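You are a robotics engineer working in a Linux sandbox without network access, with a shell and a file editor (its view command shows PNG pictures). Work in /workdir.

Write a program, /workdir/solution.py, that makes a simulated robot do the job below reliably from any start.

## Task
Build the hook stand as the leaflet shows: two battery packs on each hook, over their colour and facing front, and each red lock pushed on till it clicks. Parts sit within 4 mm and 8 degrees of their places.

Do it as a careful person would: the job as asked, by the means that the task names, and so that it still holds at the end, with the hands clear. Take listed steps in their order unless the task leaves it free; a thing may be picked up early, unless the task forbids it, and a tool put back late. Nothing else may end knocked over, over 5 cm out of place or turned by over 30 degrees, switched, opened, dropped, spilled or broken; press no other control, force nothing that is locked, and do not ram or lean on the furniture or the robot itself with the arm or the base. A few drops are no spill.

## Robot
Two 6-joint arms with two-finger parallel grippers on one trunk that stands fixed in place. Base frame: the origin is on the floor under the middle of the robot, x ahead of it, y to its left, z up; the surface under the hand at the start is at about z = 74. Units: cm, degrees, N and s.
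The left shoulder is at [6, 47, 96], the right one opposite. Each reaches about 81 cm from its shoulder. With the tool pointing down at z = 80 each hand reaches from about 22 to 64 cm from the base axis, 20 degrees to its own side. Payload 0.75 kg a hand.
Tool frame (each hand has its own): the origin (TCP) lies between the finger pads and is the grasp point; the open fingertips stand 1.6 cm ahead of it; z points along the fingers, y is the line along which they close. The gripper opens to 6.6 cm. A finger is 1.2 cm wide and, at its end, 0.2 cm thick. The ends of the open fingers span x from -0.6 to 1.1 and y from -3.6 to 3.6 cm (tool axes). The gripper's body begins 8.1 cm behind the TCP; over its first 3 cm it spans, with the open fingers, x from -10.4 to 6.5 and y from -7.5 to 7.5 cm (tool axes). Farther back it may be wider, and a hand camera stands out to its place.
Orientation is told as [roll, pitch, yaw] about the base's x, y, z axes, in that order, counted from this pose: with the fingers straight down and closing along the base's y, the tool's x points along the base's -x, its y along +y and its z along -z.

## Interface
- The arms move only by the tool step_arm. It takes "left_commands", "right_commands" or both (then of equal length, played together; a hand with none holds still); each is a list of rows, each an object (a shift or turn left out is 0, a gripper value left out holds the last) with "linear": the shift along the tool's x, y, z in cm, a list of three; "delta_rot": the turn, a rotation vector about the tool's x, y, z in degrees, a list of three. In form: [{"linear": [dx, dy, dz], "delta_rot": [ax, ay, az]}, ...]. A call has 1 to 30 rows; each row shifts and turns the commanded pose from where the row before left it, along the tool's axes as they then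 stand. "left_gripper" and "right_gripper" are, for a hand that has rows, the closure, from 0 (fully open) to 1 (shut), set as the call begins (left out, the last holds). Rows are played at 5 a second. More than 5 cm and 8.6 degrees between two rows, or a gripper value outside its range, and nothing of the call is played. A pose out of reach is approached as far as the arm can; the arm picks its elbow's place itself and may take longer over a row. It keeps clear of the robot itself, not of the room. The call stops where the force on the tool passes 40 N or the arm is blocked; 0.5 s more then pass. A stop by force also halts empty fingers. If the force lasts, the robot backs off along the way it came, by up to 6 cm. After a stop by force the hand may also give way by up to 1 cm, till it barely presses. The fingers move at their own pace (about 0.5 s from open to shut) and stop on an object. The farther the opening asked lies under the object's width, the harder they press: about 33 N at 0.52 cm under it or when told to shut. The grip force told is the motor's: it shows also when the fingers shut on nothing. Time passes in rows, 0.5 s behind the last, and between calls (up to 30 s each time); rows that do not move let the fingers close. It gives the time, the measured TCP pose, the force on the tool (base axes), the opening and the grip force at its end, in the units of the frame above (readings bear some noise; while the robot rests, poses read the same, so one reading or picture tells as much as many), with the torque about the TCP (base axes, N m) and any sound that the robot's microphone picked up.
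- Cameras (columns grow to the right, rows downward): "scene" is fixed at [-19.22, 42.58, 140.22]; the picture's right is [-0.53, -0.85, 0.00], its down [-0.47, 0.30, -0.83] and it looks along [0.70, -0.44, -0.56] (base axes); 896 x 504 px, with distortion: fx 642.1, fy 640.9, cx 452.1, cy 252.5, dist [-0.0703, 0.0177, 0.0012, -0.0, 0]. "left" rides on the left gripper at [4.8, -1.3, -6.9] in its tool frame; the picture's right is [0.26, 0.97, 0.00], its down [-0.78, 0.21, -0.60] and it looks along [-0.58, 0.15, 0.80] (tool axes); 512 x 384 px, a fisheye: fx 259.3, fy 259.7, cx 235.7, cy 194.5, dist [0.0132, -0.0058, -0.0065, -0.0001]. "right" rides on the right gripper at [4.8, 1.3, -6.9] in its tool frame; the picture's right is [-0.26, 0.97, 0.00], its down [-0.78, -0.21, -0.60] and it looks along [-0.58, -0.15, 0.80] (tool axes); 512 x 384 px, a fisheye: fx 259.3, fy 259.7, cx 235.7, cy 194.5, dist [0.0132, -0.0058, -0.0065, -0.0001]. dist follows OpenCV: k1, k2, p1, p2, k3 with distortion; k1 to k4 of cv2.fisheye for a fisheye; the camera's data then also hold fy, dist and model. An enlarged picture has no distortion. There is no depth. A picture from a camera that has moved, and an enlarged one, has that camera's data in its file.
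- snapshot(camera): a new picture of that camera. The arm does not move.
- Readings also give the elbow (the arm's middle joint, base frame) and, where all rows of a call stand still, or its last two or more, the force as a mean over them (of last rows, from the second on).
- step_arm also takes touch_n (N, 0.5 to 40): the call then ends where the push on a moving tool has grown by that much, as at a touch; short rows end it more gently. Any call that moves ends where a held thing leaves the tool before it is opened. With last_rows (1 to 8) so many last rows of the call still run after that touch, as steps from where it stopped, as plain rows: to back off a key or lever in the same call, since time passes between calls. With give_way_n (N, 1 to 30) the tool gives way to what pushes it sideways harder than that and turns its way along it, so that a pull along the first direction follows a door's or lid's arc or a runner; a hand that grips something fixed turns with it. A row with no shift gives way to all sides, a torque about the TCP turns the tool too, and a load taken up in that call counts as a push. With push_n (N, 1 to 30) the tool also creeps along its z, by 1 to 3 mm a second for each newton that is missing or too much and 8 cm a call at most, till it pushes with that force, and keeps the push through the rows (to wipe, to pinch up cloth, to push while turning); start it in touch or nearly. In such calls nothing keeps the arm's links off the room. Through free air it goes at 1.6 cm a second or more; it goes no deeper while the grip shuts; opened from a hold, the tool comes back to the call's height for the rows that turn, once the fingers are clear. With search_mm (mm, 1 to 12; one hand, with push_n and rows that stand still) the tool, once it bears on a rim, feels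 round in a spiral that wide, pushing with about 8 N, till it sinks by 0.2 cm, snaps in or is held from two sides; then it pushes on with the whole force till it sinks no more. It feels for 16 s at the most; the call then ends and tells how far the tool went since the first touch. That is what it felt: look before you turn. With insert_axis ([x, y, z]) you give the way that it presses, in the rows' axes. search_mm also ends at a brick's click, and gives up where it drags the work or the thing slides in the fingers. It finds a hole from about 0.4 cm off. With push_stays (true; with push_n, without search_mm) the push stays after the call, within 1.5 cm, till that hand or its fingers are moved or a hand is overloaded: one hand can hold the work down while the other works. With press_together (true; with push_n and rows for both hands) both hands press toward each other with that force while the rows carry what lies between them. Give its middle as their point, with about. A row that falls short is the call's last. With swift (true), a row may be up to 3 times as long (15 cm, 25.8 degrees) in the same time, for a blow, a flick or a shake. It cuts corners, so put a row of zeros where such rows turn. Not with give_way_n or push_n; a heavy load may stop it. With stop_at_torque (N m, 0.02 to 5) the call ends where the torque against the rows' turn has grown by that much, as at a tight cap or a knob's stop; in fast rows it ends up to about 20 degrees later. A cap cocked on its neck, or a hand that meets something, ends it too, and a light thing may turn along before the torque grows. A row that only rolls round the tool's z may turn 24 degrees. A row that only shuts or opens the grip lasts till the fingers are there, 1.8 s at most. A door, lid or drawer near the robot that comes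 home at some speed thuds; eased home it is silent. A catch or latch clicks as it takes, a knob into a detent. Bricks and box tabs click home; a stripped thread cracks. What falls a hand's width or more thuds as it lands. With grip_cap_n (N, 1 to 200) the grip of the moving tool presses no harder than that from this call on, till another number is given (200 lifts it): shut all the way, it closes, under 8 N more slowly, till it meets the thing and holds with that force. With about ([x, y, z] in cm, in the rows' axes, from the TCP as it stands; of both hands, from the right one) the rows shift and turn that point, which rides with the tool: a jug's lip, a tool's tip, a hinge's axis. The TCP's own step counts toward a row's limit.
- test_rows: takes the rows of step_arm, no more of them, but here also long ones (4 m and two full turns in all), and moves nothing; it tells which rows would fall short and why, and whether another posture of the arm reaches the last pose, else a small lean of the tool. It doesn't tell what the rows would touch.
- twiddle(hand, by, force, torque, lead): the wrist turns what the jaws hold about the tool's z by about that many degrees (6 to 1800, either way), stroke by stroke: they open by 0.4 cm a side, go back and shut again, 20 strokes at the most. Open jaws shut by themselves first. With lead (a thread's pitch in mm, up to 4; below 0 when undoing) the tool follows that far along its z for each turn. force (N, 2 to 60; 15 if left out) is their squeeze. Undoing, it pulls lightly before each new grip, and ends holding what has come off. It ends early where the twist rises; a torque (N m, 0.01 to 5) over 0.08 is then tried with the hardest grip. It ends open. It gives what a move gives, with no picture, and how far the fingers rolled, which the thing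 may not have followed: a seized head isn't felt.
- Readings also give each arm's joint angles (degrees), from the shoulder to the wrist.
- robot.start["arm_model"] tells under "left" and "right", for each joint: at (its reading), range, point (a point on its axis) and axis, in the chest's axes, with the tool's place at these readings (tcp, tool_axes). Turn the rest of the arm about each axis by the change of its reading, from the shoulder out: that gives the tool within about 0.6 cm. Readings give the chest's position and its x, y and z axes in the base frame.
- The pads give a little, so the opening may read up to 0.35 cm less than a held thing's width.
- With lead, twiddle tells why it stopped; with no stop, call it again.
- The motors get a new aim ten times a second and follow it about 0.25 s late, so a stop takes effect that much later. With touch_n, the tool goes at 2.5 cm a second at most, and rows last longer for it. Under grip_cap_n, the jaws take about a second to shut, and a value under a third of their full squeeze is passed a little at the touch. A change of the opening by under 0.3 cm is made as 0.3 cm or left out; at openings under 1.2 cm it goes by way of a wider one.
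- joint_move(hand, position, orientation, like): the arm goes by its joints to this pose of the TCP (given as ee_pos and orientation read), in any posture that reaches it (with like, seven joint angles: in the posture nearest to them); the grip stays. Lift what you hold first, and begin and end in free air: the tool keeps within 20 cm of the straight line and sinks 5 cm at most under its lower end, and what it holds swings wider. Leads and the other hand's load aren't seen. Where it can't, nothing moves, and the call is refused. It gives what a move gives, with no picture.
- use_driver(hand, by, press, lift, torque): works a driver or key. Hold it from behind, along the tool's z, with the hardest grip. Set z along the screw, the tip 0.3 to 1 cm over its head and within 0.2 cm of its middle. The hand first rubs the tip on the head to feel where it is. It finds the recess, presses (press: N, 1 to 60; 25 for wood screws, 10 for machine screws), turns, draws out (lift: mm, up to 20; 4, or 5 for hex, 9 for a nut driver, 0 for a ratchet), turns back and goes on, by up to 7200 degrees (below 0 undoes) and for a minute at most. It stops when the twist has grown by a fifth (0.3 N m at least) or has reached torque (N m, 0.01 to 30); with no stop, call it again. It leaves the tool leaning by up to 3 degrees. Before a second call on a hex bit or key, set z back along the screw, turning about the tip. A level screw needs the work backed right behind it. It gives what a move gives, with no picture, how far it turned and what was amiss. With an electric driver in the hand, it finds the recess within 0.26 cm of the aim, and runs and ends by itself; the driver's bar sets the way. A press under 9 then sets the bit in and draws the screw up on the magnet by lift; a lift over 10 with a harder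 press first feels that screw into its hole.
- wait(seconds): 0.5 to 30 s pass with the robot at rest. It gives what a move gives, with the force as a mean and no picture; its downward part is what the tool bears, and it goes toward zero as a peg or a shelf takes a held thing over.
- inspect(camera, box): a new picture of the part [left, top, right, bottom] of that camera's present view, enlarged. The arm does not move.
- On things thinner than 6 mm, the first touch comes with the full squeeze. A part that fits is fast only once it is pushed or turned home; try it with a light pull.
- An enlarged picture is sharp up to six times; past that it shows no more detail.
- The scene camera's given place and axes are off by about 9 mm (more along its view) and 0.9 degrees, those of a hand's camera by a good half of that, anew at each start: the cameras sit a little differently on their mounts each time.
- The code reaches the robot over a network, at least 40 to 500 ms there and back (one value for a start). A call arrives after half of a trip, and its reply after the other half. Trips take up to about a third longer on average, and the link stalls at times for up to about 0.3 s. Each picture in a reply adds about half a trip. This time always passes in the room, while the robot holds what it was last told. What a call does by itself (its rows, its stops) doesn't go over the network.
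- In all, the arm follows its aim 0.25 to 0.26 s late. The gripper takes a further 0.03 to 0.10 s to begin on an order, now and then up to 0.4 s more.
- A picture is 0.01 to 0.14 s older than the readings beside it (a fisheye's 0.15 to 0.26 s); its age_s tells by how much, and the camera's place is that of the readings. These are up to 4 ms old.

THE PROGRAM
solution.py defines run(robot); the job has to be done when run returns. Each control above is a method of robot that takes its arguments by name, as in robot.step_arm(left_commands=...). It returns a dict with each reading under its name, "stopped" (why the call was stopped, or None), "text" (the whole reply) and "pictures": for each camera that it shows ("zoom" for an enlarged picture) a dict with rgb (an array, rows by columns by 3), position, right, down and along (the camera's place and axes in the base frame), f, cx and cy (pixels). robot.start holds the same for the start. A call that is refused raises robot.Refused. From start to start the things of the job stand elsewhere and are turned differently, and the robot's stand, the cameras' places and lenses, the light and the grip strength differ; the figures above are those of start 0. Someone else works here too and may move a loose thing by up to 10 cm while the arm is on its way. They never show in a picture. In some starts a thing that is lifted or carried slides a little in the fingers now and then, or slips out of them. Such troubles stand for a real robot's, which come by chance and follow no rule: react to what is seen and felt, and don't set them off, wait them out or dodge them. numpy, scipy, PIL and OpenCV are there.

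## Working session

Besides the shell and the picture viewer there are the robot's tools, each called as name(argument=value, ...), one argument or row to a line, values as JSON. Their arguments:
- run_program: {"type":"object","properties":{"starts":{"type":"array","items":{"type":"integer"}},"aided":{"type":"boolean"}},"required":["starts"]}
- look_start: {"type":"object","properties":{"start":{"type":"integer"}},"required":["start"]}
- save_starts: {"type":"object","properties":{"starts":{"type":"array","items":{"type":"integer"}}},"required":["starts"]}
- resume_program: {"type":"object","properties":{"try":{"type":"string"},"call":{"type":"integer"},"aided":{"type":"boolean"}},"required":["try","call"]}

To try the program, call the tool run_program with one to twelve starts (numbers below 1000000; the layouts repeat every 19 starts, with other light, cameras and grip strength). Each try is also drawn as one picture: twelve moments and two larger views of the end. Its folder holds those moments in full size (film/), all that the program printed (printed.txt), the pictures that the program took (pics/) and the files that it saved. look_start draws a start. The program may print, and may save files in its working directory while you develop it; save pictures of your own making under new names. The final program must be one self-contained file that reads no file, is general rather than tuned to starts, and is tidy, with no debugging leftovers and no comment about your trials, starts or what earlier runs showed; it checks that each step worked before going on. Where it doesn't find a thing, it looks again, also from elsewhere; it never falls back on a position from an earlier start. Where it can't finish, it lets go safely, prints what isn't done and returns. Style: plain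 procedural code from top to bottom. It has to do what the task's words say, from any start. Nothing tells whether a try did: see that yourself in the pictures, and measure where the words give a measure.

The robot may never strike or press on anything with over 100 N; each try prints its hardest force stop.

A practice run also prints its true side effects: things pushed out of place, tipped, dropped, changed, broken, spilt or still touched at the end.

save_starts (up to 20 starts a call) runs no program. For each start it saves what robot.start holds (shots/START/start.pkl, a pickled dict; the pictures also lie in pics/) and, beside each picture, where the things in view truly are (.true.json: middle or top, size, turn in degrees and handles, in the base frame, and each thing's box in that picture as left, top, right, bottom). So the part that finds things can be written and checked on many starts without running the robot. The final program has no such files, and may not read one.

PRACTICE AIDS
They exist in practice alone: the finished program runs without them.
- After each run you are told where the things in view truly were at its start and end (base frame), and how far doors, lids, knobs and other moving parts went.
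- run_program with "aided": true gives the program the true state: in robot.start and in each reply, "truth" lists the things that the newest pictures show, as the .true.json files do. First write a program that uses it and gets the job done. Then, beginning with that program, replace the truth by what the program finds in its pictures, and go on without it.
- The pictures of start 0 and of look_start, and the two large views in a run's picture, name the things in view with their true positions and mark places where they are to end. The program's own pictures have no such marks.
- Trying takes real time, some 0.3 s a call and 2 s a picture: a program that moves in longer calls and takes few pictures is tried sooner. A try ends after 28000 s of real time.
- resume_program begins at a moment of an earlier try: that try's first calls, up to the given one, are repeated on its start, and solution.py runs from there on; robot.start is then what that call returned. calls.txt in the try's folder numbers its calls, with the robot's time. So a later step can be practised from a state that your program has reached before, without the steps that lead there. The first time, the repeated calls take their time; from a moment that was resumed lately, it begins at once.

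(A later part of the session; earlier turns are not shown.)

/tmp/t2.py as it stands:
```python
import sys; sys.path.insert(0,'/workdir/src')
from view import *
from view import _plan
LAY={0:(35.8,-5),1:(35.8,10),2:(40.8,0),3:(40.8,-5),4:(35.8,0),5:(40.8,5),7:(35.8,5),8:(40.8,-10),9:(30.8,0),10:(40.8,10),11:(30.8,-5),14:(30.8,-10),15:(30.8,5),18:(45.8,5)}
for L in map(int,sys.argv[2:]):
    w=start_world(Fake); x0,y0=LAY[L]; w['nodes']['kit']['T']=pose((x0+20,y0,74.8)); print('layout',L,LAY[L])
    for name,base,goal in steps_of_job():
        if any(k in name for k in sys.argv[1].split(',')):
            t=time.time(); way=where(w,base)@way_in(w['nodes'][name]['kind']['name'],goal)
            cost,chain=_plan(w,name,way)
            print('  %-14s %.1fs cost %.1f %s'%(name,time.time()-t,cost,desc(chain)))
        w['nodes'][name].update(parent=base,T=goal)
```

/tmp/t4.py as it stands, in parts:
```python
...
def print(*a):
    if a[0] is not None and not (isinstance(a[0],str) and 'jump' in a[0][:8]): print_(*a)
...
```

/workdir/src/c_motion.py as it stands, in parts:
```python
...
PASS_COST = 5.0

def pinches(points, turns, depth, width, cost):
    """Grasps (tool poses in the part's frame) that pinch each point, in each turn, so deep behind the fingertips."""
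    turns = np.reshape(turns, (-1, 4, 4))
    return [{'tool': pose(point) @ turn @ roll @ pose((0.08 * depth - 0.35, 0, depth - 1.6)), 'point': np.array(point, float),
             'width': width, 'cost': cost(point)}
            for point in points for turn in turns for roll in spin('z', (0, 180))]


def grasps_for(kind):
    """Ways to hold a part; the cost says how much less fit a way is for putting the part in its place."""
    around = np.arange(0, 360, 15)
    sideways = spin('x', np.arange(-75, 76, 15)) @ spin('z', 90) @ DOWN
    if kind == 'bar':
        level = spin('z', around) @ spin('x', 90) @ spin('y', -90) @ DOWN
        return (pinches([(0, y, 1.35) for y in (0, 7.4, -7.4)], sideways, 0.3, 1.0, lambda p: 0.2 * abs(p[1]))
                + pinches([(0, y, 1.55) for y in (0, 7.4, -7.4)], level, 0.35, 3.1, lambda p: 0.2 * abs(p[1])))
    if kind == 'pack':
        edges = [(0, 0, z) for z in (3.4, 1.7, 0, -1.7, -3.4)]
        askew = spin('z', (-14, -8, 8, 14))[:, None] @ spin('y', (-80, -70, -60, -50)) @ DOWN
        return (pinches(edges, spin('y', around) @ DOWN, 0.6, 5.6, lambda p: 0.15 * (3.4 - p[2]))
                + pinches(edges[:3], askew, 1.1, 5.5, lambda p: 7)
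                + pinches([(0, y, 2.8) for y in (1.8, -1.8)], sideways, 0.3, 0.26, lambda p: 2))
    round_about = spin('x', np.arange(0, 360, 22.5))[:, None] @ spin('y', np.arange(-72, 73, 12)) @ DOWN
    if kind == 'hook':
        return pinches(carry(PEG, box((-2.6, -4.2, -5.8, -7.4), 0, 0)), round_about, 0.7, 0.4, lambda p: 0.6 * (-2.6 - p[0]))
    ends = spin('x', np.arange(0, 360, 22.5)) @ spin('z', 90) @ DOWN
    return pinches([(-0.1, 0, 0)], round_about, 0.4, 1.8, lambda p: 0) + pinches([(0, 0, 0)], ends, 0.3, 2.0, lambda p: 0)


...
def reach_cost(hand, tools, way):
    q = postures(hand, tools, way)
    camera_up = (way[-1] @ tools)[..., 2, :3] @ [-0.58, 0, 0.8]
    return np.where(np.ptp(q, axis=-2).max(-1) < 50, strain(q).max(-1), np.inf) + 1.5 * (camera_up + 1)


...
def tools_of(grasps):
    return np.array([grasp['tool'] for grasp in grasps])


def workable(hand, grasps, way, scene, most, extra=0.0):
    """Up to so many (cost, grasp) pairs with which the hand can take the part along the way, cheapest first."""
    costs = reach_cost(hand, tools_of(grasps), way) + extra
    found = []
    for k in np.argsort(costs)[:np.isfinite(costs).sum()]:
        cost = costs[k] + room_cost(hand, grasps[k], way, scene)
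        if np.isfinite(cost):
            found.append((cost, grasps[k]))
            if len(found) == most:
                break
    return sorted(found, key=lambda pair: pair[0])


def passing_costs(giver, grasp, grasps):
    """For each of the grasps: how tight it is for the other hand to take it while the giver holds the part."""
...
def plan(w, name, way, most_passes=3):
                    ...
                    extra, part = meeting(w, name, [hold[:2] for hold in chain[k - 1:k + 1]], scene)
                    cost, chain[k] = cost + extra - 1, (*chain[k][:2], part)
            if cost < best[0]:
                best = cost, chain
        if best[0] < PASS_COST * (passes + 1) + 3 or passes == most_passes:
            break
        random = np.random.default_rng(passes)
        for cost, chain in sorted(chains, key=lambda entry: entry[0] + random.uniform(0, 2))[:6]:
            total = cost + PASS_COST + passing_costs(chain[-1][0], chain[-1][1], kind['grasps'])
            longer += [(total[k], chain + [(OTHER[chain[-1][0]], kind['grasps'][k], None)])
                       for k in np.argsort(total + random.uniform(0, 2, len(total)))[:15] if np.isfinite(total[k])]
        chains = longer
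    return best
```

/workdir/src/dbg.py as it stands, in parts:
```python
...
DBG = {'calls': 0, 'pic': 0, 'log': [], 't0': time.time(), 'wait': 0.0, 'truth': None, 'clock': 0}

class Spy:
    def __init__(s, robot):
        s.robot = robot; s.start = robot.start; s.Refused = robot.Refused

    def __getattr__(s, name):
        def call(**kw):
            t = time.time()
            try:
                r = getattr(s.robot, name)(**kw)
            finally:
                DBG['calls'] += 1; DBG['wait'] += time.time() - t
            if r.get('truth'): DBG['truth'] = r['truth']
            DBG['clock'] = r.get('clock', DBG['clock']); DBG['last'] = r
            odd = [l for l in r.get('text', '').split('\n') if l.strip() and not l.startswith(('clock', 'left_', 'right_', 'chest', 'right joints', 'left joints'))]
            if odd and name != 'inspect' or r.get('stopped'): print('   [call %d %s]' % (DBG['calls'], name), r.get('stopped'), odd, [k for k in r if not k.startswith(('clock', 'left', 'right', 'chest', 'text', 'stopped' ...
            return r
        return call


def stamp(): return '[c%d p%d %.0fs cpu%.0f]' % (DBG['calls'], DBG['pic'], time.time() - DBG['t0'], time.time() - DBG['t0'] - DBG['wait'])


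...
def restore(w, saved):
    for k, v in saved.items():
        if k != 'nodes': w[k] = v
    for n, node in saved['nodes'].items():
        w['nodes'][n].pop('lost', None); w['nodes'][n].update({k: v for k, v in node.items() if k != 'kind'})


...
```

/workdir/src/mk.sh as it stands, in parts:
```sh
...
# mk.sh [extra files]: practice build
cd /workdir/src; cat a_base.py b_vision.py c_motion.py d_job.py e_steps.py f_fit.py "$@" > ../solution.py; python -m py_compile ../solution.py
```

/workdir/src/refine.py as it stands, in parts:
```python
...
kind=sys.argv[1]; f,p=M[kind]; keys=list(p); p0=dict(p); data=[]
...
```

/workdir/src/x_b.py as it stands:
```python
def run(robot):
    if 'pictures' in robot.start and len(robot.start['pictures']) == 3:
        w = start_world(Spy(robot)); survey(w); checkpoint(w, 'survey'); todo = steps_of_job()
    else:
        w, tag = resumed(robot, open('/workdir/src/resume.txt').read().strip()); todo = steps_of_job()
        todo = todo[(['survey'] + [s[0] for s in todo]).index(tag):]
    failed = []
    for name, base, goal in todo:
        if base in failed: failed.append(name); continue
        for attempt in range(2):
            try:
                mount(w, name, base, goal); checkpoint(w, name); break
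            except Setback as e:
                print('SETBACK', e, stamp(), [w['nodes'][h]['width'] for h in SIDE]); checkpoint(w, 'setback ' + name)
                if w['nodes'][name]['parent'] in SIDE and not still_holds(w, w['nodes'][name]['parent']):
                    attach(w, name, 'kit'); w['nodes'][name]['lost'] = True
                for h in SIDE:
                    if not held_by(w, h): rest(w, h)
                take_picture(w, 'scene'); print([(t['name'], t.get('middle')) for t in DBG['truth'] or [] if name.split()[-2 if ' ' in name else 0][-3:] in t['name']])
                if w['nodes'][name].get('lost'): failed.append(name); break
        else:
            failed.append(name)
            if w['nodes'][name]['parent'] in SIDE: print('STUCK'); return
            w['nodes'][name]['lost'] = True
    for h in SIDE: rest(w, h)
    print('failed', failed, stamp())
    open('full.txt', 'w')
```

```bash
cd /workdir/src; python - <<'E'
s=open('c_motion.py').read()
s=s.replace("def pinches(points, turns, depth, width, cost):","def pinches(points, turns, depth, width, cost, risk=0):")
s=s.replace("'width': width, 'cost': cost(point)}","'width': width, 'cost': cost(point), 'risk': risk}")
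s=s.replace("pinches(edges[:3], askew, 1.1, 5.5, lambda p: 7)","pinches(edges[:3], askew, 1.1, 5.5, lambda p: 2, 4)")
s=s.replace("    costs = reach_cost(hand, tools_of(grasps), way) + extra\n","    costs = reach_cost(hand, tools_of(grasps), way) + [grasp['risk'] for grasp in grasps] + extra\n")
s=s.replace("            total = cost + PASS_COST + passing_costs(chain[-1][0], chain[-1][1], kind['grasps'])\n","            total = cost + PASS_COST + passing_costs(chain[-1][0], chain[-1][1], kind['grasps']) + [g['risk'] for g in kind['grasps']]\n")
s=s.replace('''"""Ways to hold a part; the cost says how much less fit a way is for putting the part in its place."""''','''"""Ways to hold a part; the cost says how unfit a way is for putting the part in its place, the risk how insecure."""''')
open('c_motion.py','w').write(s)
s=open('dbg.py').read()
s=s.replace("class Spy:","say = print\n\n\ndef print(*a):\n    if os.path.basename(sys.argv[0]) in ('view.py', 'refine.py') or sys.argv[0].startswith('/tmp/t'): say(*a)\n    else:\n        with open('log.txt', 'a') as f: say(*a, file=f)\n\n\nclass Spy:",1)
s=s.replace("    for n, node in saved['nodes'].items():\n","    for n, node in saved['nodes'].items():\n        if 'grasp' in node: node['grasp'].setdefault('risk', 0)\n")
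open('dbg.py','w').write(s)
s=open('x_b.py').read()
s=s.replace("    print('failed', failed, stamp())\n    open('full.txt', 'w')\n","    import resource; say('failed', failed, stamp(), resource.getrusage(0).ru_maxrss // 1000, 'MB')\n")
s=s.replace("t['name'], t.get('middle')) for t in DBG['truth'] or [] if name.split()[-2 if ' ' in name else 0][-3:] in t['name']])","t) for t in DBG['truth'] or [] if w['nodes'][name]['kind']['name'] in str(t)])")
open('x_b.py','w').write(s)
E
head -c 700 /workdir/shots/3/pics/000_scene.true.json; python /tmp/t2.py "pack 2" 3 | cut -c1-200; ./mk.sh dbg.py x_b.py
```

```text
{"time_s": 0.0, "things": [{"name": "notched crossbar", "centre": [38.7, -15.8, 76.3], "size": [32.2, 1.0, 3.1], "yaw": 93.0, "tilt": 0, "foot_top_z": [74.8, 77.9], "box": [418, 255, 428, 388]}, {"name": "display hook", "centre": [60.3, -27.2, 79.5], "size": [2.4, 2.8, 9.9], "yaw": -90.0, "tilt": 87, "foot_top_z": [77.8, 81.1], "box": [514, 337, 573, 358]}, {"name": "battery pack", "centre": [64.3, 34.5, 79.5], "size": [5.6, 1.7, 9.5], "yaw": -90.0, "tilt": 0, "foot_top_z": [74.8, 84.3], "box": [516, 147, 525, 174]}, {"name": "battery pack", "centre": [53.3, 17.3, 79.5], "size": [5.6, 1.7, 9.5], "yaw": -90.0, "tilt": 0, "foot_top_z": [74.8, 84.3], "box": [481, 182, 489, 226]}, {"name": "displayout 3 (40.8, -5)
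  teal pack 2    0.2s cost 0.4 l pt[0,0,3.4] z[0.5,0,-0.9] y[0,1,0]
  orange pack 2  0.3s cost 2.4 l pt[0,0,3.4] z[0.7,0,-0.7] y[0,1,0]
  purple pack 2  1.4s cost 6.6 l pt[0,1.8,2.8] z[0,-0.7,-0.7] y[1,0,0] > r pt[0,0,-1.7] z[1,0,-0.3] y[0,1,0] @[44,6,85]
  green pack 2   3.1s cost 24.0 l pt[0,0,0] z[0.8,-0.2,-0.5] y[0.2,1,0] > r pt[0,-1.8,2.8] z[0,0.5,-0.9] y[1,0,0] @[44,-4,85]
```

run_program(
  starts=[21,24,30,33,34,36],
  aided=true,
)

```text
start 21: the program ran to its end; ended at 793 s after 471 calls; force stops 0; side effects: hk green1 is still touched; picture: runs/019_start21/film.png
truly, at the start (base frame, cm): notched crossbar middle [40.8, 0.0, 76.3], turned -90.0 degrees; display hook middle [60.3, -22.2, 79.5], turned -90.0 degrees; battery pack middle [64.3, 39.5, 79.5], turned -90.0 degrees; battery pack middle [53.3, 22.3, 79.5], turned -90.0 degrees; display hook middle [60.3, -28.0, 79.5], turned -90.0 degrees; battery pack middle [64.3, 30.9, 79.5], turned -90.0 degrees; battery pack middle [42.3, 39.5, 79.5], turned -90.0 degrees; display hook middle [60.3, -33.8, 79.5], turned -90.0 degrees; battery pack middle [53.3, 30.9, 79.5], turned -90.0 degrees; battery pack middle [42.3, 22.3, 79.5], turned -90.0 degrees; display hook middle [60.3, -39.6, 79.5], turned -90.0 degrees; battery pack middle [64.3, 22.3, 79.5], turned -90.0 degrees; battery pack middle [53.3, 39.5, 79.5], turned -90.0 degrees; stop lock middle [47.3, -22.2, 75.7], turned -90.0 degrees; stop lock middle [47.3, -28.0, 75.7], turned -90.0 degrees; stop lock middle [47.3, -33.8, 75.7], turned -90.0 degrees
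truly, at the end (base frame, cm): notched crossbar middle [60.3, 0.1, 91.3], turned -90.0 degrees; display hook middle [56.3, 11.1, 91.3], turned -90.0 degrees; battery pack middle [64.3, 39.5, 79.5], turned -90.0 degrees; battery pack middle [57.3, 11.1, 86.8], turned -90.0 degrees; display hook middle [56.3, 3.8, 91.5], turned -90.0 degrees; battery pack middle [64.3, 30.9, 79.5], turned -90.0 degrees; battery pack middle [57.2, 3.8, 87.0], turned -90.0 degrees; display hook middle [56.3, -3.7, 91.7], turned -90.0 degrees; battery pack middle [53.3, 30.9, 79.5], turned -90.0 degrees; battery pack middle [42.3, 22.3, 79.5], turned -90.0 degrees; display hook middle [56.4, -10.9, 92.9], turned -90.0 degrees; battery pack middle [64.3, 22.3, 79.5], turned -90.0 degrees; battery pack middle [57.2, -11.0, 89.0], turned -91.0 degrees; stop lock middle [47.3, -22.2, 75.7], turned -90.0 degrees; stop lock middle [47.3, -28.0, 75.7], turned -90.0 degrees; stop lock middle [47.3, -33.8, 75.7], turned -90.0 degrees

start 24: the program crashed; ended at 1310 s after 658 calls; force stops 0; side effects: hk lock0 is still touched; picture: runs/019_start24/film.png
truly, at the start (base frame, cm): notched crossbar middle [40.8, 5.0, 76.3], turned -90.0 degrees; display hook middle [60.3, -17.2, 79.5], turned -90.0 degrees; battery pack middle [64.3, 44.5, 79.5], turned -90.0 degrees; battery pack middle [53.3, 27.3, 79.5], turned -90.0 degrees; display hook middle [60.3, -23.0, 79.5], turned -90.0 degrees; battery pack middle [64.3, 35.9, 79.5], turned -90.0 degrees; battery pack middle [42.3, 44.5, 79.5], turned -90.0 degrees; display hook middle [60.3, -28.8, 79.5], turned -90.0 degrees; battery pack middle [53.3, 35.9, 79.5], turned -90.0 degrees; battery pack middle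 [42.3, 27.3, 79.5], turned -90.0 degrees; display hook middle [60.3, -34.6, 79.5], turned -90.0 degrees; battery pack middle [64.3, 27.3, 79.5], turned -90.0 degrees; battery pack middle [53.3, 44.5, 79.5], turned -90.0 degrees; stop lock middle [47.3, -17.2, 75.7], turned -90.0 degrees; stop lock middle [47.3, -23.0, 75.7], turned -90.0 degrees; stop lock middle [47.3, -28.8, 75.7], turned -90.0 degrees
truly, at the end (base frame, cm): notched crossbar middle [58.6, 8.8, 90.9], turned -91.0 degrees; display hook middle [54.8, 22.1, 91.3], turned -91.0 degrees; battery pack middle [47.6, 16.0, 76.3], turned -65.0 degrees; battery pack middle [54.4, 22.2, 86.9], turned -92.0 degrees; display hook middle [59.7, 8.3, 76.6], turned -160.0 degrees; battery pack middle [64.2, 36.3, 79.5], turned -90.0 degrees; battery pack middle [42.2, 45.0, 79.5], turned -90.0 degrees; display hook middle [60.0, -28.4, 79.4], turned -90.0 degrees; battery pack middle [53.2, 36.4, 79.5], turned -90.0 degrees; battery pack middle [42.1, 27.8, 79.5], turned -90.0 degrees; display hook middle [54.3, -2.1, 90.9], turned -91.0 degrees; battery pack middle [53.0, -2.1, 86.4], turned -91.0 degrees; battery pack middle [56.8, 3.1, 77.4], turned 13.0 degrees; stop lock middle [50.1, 19.9, 90.0], turned 87.0 degrees; stop lock middle [47.1, -22.7, 75.7], turned -90.0 degrees; stop lock middle [47.1, -28.5, 75.7], turned -90.0 degrees
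Traceback (most recent call last):
  File "solution.py", line 1527, in run
    mount(w, name, base, goal); checkpoint(w, name); break
    ~~~~~^^^^^^^^^^^^^^^^^^^^^
  File "solution.py", line 1376, in mount
    click_home(w, hand, name, base)
    ~~~~~~~~~~^^^^^^^^^^^^^^^^^^^^^
  File "solution.py", line 1312, in click_home
    holding = hold_stand(w, helper, where(w, base, 'stand')[1, 3])
  File "solution.py", line 1292, in hold_stand
    choices = box(np.arange(-12, 13, 3), np.arange(-90, 91, 22.5), (15, 30, 45, 60), (0, 90, 180, 270))
TypeError: box() takes 3 positional arguments but 4 were given

start 30: the program crashed; ended at 1231 s after 627 calls; force stops 0; side effects: hk lock0 is still touched; picture: runs/019_start30/film.png
truly, at the start (base frame, cm): notched crossbar middle [30.8, -5.0, 76.3], turned -90.0 degrees; display hook middle [50.3, -27.2, 79.5], turned -90.0 degrees; battery pack middle [54.3, 34.5, 79.5], turned -90.0 degrees; battery pack middle [43.3, 17.3, 79.5], turned -90.0 degrees; display hook middle [50.3, -33.0, 79.5], turned -90.0 degrees; battery pack middle [54.3, 25.9, 79.5], turned -90.0 degrees; battery pack middle [32.3, 34.5, 79.5], turned -90.0 degrees; display hook middle [50.3, -38.8, 79.5], turned -90.0 degrees; battery pack middle [43.3, 25.9, 79.5], turned -90.0 degrees; battery pack middle [32.3, 17.3, 79.5], turned -90.0 degrees; display hook middle [50.3, -44.6, 79.5], turned -90.0 degrees; battery pack middle [54.3, 17.3, 79.5], turned -90.0 degrees; battery pack middle [43.3, 34.5, 79.5], turned -90.0 degrees; stop lock middle [37.3, -27.2, 75.7], turned -90.0 degrees; stop lock middle [37.3, -33.0, 75.7], turned -90.0 degrees; stop lock middle [37.3, -38.8, 75.7], turned -90.0 degrees
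truly, at the end (base frame, cm): notched crossbar middle [50.3, -5.0, 90.9], turned -90.0 degrees; display hook middle [46.3, 6.3, 90.8], turned -92.0 degrees; battery pack middle [44.9, 6.4, 86.3], turned -87.0 degrees; battery pack middle [47.3, 6.4, 86.4], turned -90.0 degrees; display hook middle [46.3, -1.4, 90.8], turned -90.0 degrees; battery pack middle [45.0, -1.4, 86.4], turned -90.0 degrees; battery pack middle [47.3, -1.4, 86.4], turned -90.0 degrees; display hook middle [46.3, -8.7, 90.8], turned -90.0 degrees; battery pack middle [44.9, -8.7, 86.4], turned -90.0 degrees; battery pack middle [47.5, -8.7, 86.4], turned -90.0 degrees; display hook middle [46.3, -16.0, 90.8], turned -90.0 degrees; battery pack middle [45.0, -16.0, 86.4], turned -90.0 degrees; battery pack middle [47.2, -16.0, 86.4], turned -90.0 degrees; stop lock middle [41.2, 6.6, 90.1], turned -93.0 degrees; stop lock middle [37.3, -33.0, 75.7], turned -90.0 degrees; stop lock middle [37.3, -38.8, 75.7], turned -90.0 degrees
Traceback (most recent call last):
  File "solution.py", line 1527, in run
    mount(w, name, base, goal); checkpoint(w, name); break
    ~~~~~^^^^^^^^^^^^^^^^^^^^^
  File "solution.py", line 1376, in mount
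    click_home(w, hand, name, base)
    ~~~~~~~~~~^^^^^^^^^^^^^^^^^^^^^
  File "solution.py", line 1312, in click_home
    holding = hold_stand(w, helper, where(w, base, 'stand')[1, 3])
  File "solution.py", line 1292, in hold_stand
    choices = box(np.arange(-12, 13, 3), np.arange(-90, 91, 22.5), (15, 30, 45, 60), (0, 90, 180, 270))
TypeError: box() takes 3 positional arguments but 4 were given

start 33: the program crashed; ended at 1207 s after 619 calls; force stops 0; side effects: hk lock0 is still touched; picture: runs/019_start33/film.png
truly, at the start (base frame, cm): notched crossbar middle [30.8, -10.0, 76.3], turned -90.0 degrees; display hook middle [50.3, -32.2, 79.5], turned -90.0 degrees; battery pack middle [54.3, 29.5, 79.5], turned -90.0 degrees; battery pack middle [43.3, 12.3, 79.5], turned -90.0 degrees; display hook middle [50.3, -38.0, 79.5], turned -90.0 degrees; battery pack middle [54.3, 20.9, 79.5], turned -90.0 degrees; battery pack middle [32.3, 29.5, 79.5], turned -90.0 degrees; display hook middle [50.3, -43.8, 79.5], turned -90.0 degrees; battery pack middle [43.3, 20.9, 79.5], turned -90.0 degrees; battery pack middle [32.3, 12.3, 79.5], turned -90.0 degrees; display hook middle [50.3, -49.6, 79.5], turned -90.0 degrees; battery pack middle [54.3, 12.3, 79.5], turned -90.0 degrees; battery pack middle [43.3, 29.5, 79.5], turned -90.0 degrees; stop lock middle [37.3, -32.2, 75.7], turned -90.0 degrees; stop lock middle [37.3, -38.0, 75.7], turned -90.0 degrees; stop lock middle [37.3, -43.8, 75.7], turned -90.0 degrees
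truly, at the end (base frame, cm): notched crossbar middle [50.3, -10.0, 90.9], turned 90.0 degrees; display hook middle [46.2, 1.2, 90.9], turned -90.0 degrees; battery pack middle [44.9, 1.1, 86.4], turned -89.0 degrees; battery pack middle [47.2, 1.2, 86.4], turned -89.0 degrees; display hook middle [46.2, -6.4, 90.9], turned -90.0 degrees; battery pack middle [44.8, -6.4, 86.4], turned -90.0 degrees; battery pack middle [47.2, -6.4, 86.4], turned -90.0 degrees; display hook middle [46.2, -13.6, 90.9], turned -90.0 degrees; battery pack middle [45.2, -13.6, 86.4], turned -90.0 degrees; battery pack middle [47.4, -13.6, 86.4], turned -90.0 degrees; display hook middle [46.2, -21.2, 90.9], turned -90.0 degrees; battery pack middle [44.9, -21.2, 86.4], turned -90.0 degrees; battery pack middle [47.4, -21.2, 86.4], turned -90.0 degrees; stop lock middle [40.9, 1.1, 90.2], turned -87.0 degrees; stop lock middle [37.3, -38.0, 75.7], turned -90.0 degrees; stop lock middle [37.3, -43.8, 75.7], turned -90.0 degrees
Traceback (most recent call last):
  File "solution.py", line 1527, in run
    mount(w, name, base, goal); checkpoint(w, name); break
    ~~~~~^^^^^^^^^^^^^^^^^^^^^
  File "solution.py", line 1376, in mount
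    click_home(w, hand, name, base)
    ~~~~~~~~~~^^^^^^^^^^^^^^^^^^^^^
  File "solution.py", line 1312, in click_home
    holding = hold_stand(w, helper, where(w, base, 'stand')[1, 3])
  File "solution.py", line 1292, in hold_stand
    choices = box(np.arange(-12, 13, 3), np.arange(-90, 91, 22.5), (15, 30, 45, 60), (0, 90, 180, 270))
TypeError: box() takes 3 positional arguments but 4 were given

start 34: the program crashed; ended at 787 s after 501 calls; force stops 0; side effects: hk lock0 is still touched; picture: runs/019_start34/film.png
truly, at the start (base frame, cm): notched crossbar middle [30.8, 5.0, 76.3], turned -90.0 degrees; display hook middle [50.3, -17.2, 79.5], turned -90.0 degrees; battery pack middle [54.3, 44.5, 79.5], turned -90.0 degrees; battery pack middle [43.3, 27.3, 79.5], turned -90.0 degrees; display hook middle [50.3, -23.0, 79.5], turned -90.0 degrees; battery pack middle [54.3, 35.9, 79.5], turned -90.0 degrees; battery pack middle [32.3, 44.5, 79.5], turned -90.0 degrees; display hook middle [50.3, -28.8, 79.5], turned -90.0 degrees; battery pack middle [43.3, 35.9, 79.5], turned -90.0 degrees; battery pack middle [32.3, 27.3, 79.5], turned -90.0 degrees; display hook middle [50.3, -34.6, 79.5], turned -90.0 degrees; battery pack middle [54.3, 27.3, 79.5], turned -90.0 degrees; battery pack middle [43.3, 44.5, 79.5], turned -90.0 degrees; stop lock middle [37.3, -17.2, 75.7], turned -90.0 degrees; stop lock middle [37.3, -23.0, 75.7], turned -90.0 degrees; stop lock middle [37.3, -28.8, 75.7], turned -90.0 degrees
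truly, at the end (base frame, cm): notched crossbar middle [50.3, 5.0, 90.9], turned -90.0 degrees; display hook middle [46.2, 16.1, 90.8], turned -90.0 degrees; battery pack middle [44.9, 16.1, 86.4], turned -90.0 degrees; battery pack middle [47.2, 16.1, 86.4], turned -90.0 degrees; display hook middle [46.2, 8.8, 90.9], turned -90.0 degrees; battery pack middle [44.9, 8.8, 86.4], turned -90.0 degrees; battery pack middle [47.3, 8.8, 86.4], turned -90.0 degrees; display hook middle [46.2, 1.4, 90.9], turned -90.0 degrees; battery pack middle [43.3, 35.9, 79.5], turned -90.0 degrees; battery pack middle [32.3, 27.3, 79.5], turned -90.0 degrees; display hook middle [46.2, -6.0, 90.9], turned -90.0 degrees; battery pack middle [44.8, -6.0, 86.4], turned -90.0 degrees; battery pack middle [47.2, -6.0, 86.4], turned -90.0 degrees; stop lock middle [41.3, 16.2, 90.2], turned -93.0 degrees; stop lock middle [37.3, -23.0, 75.7], turned -90.0 degrees; stop lock middle [37.3, -28.8, 75.7], turned -90.0 degrees
Traceback (most recent call last):
  File "solution.py", line 1527, in run
    mount(w, name, base, goal); checkpoint(w, name); break
    ~~~~~^^^^^^^^^^^^^^^^^^^^^
  File "solution.py", line 1376, in mount
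    click_home(w, hand, name, base)
    ~~~~~~~~~~^^^^^^^^^^^^^^^^^^^^^
  File "solution.py", line 1312, in click_home
    holding = hold_stand(w, helper, where(w, base, 'stand')[1, 3])
  File "solution.py", line 1292, in hold_stand
    choices = box(np.arange(-12, 13, 3), np.arange(-90, 91, 22.5), (15, 30, 45, 60), (0, 90, 180, 270))
TypeError: box() takes 3 positional arguments but 4 were given

start 36: the program ran to its end; ended at 532 s after 297 calls; force stops 0; side effects: hk orange1 is still touched; picture: runs/019_start36/film.png
truly, at the start (base frame, cm): notched crossbar middle [30.8, 0.0, 76.3], turned -90.0 degrees; display hook middle [50.3, -22.2, 79.5], turned -90.0 degrees; battery pack middle [54.3, 39.5, 79.5], turned -90.0 degrees; battery pack middle [43.3, 22.3, 79.5], turned -90.0 degrees; display hook middle [50.3, -28.0, 79.5], turned -90.0 degrees; battery pack middle [54.3, 30.9, 79.5], turned -90.0 degrees; battery pack middle [32.3, 39.5, 79.5], turned -90.0 degrees; display hook middle [50.3, -33.8, 79.5], turned -90.0 degrees; battery pack middle [43.3, 30.9, 79.5], turned -90.0 degrees; battery pack middle [32.3, 22.3, 79.5], turned -90.0 degrees; display hook middle [50.3, -39.6, 79.5], turned -90.0 degrees; battery pack middle [54.3, 22.3, 79.5], turned -90.0 degrees; battery pack middle [43.3, 39.5, 79.5], turned -90.0 degrees; stop lock middle [37.3, -22.2, 75.7], turned -90.0 degrees; stop lock middle [37.3, -28.0, 75.7], turned -90.0 degrees; stop lock middle [37.3, -33.8, 75.7], turned -90.0 degrees
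truly, at the end (base frame, cm): notched crossbar middle [50.3, 0.1, 90.9], turned -90.0 degrees; display hook middle [46.3, 11.3, 91.2], turned -90.0 degrees; battery pack middle [54.3, 39.5, 79.5], turned -90.0 degrees; battery pack middle [47.0, 11.3, 86.7], turned -89.0 degrees; display hook middle [46.4, 3.9, 91.8], turned -90.0 degrees; battery pack middle [54.3, 30.9, 79.5], turned -90.0 degrees; battery pack middle [47.1, 3.9, 87.9], turned -89.0 degrees; display hook middle [46.3, -3.5, 91.2], turned -90.0 degrees; battery pack middle [43.3, 30.9, 79.5], turned -90.0 degrees; battery pack middle [32.3, 22.3, 79.5], turned -90.0 degrees; display hook middle [46.3, -10.9, 91.2], turned -90.0 degrees; battery pack middle [54.3, 22.3, 79.5], turned -90.0 degrees; battery pack middle [43.3, 39.5, 79.5], turned -90.0 degrees; stop lock middle [37.3, -22.2, 75.7], turned -90.0 degrees; stop lock middle [37.3, -28.0, 75.7], turned -90.0 degrees; stop lock middle [37.3, -33.8, 75.7], turned -90.0 degrees
```

```bash
cd /workdir; ls; wc -l src/*; ls runs | tail -20
```

```text
__pycache__
dev
mont.py
pics
runs
shots
solution.py
src
start0
  299 src/a_base.py
  340 src/b_vision.py
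  368 src/c_motion.py
    1 src/count.txt
    6 src/crop.py
   80 src/d_job.py
  117 src/dbg.py
  172 src/e_steps.py
  137 src/f_fit.py
    3 src/mk.sh
   49 src/refine.py
    1 src/resume.txt
   36 src/view.py
    9 src/x_a.py
   28 src/x_b.py
   23 src/x_c.py
   14 src/x_d.py
   49 src/x_e.py
 1732 total
007_start5
008_start0
008_start18
009_start0
010_start0
010_start11
011_start0
012_start0
013_start0
014_start0
015_start0
016_start0
017_start0
018_start0
019_start21
019_start24
019_start30
019_start33
019_start34
019_start36
```

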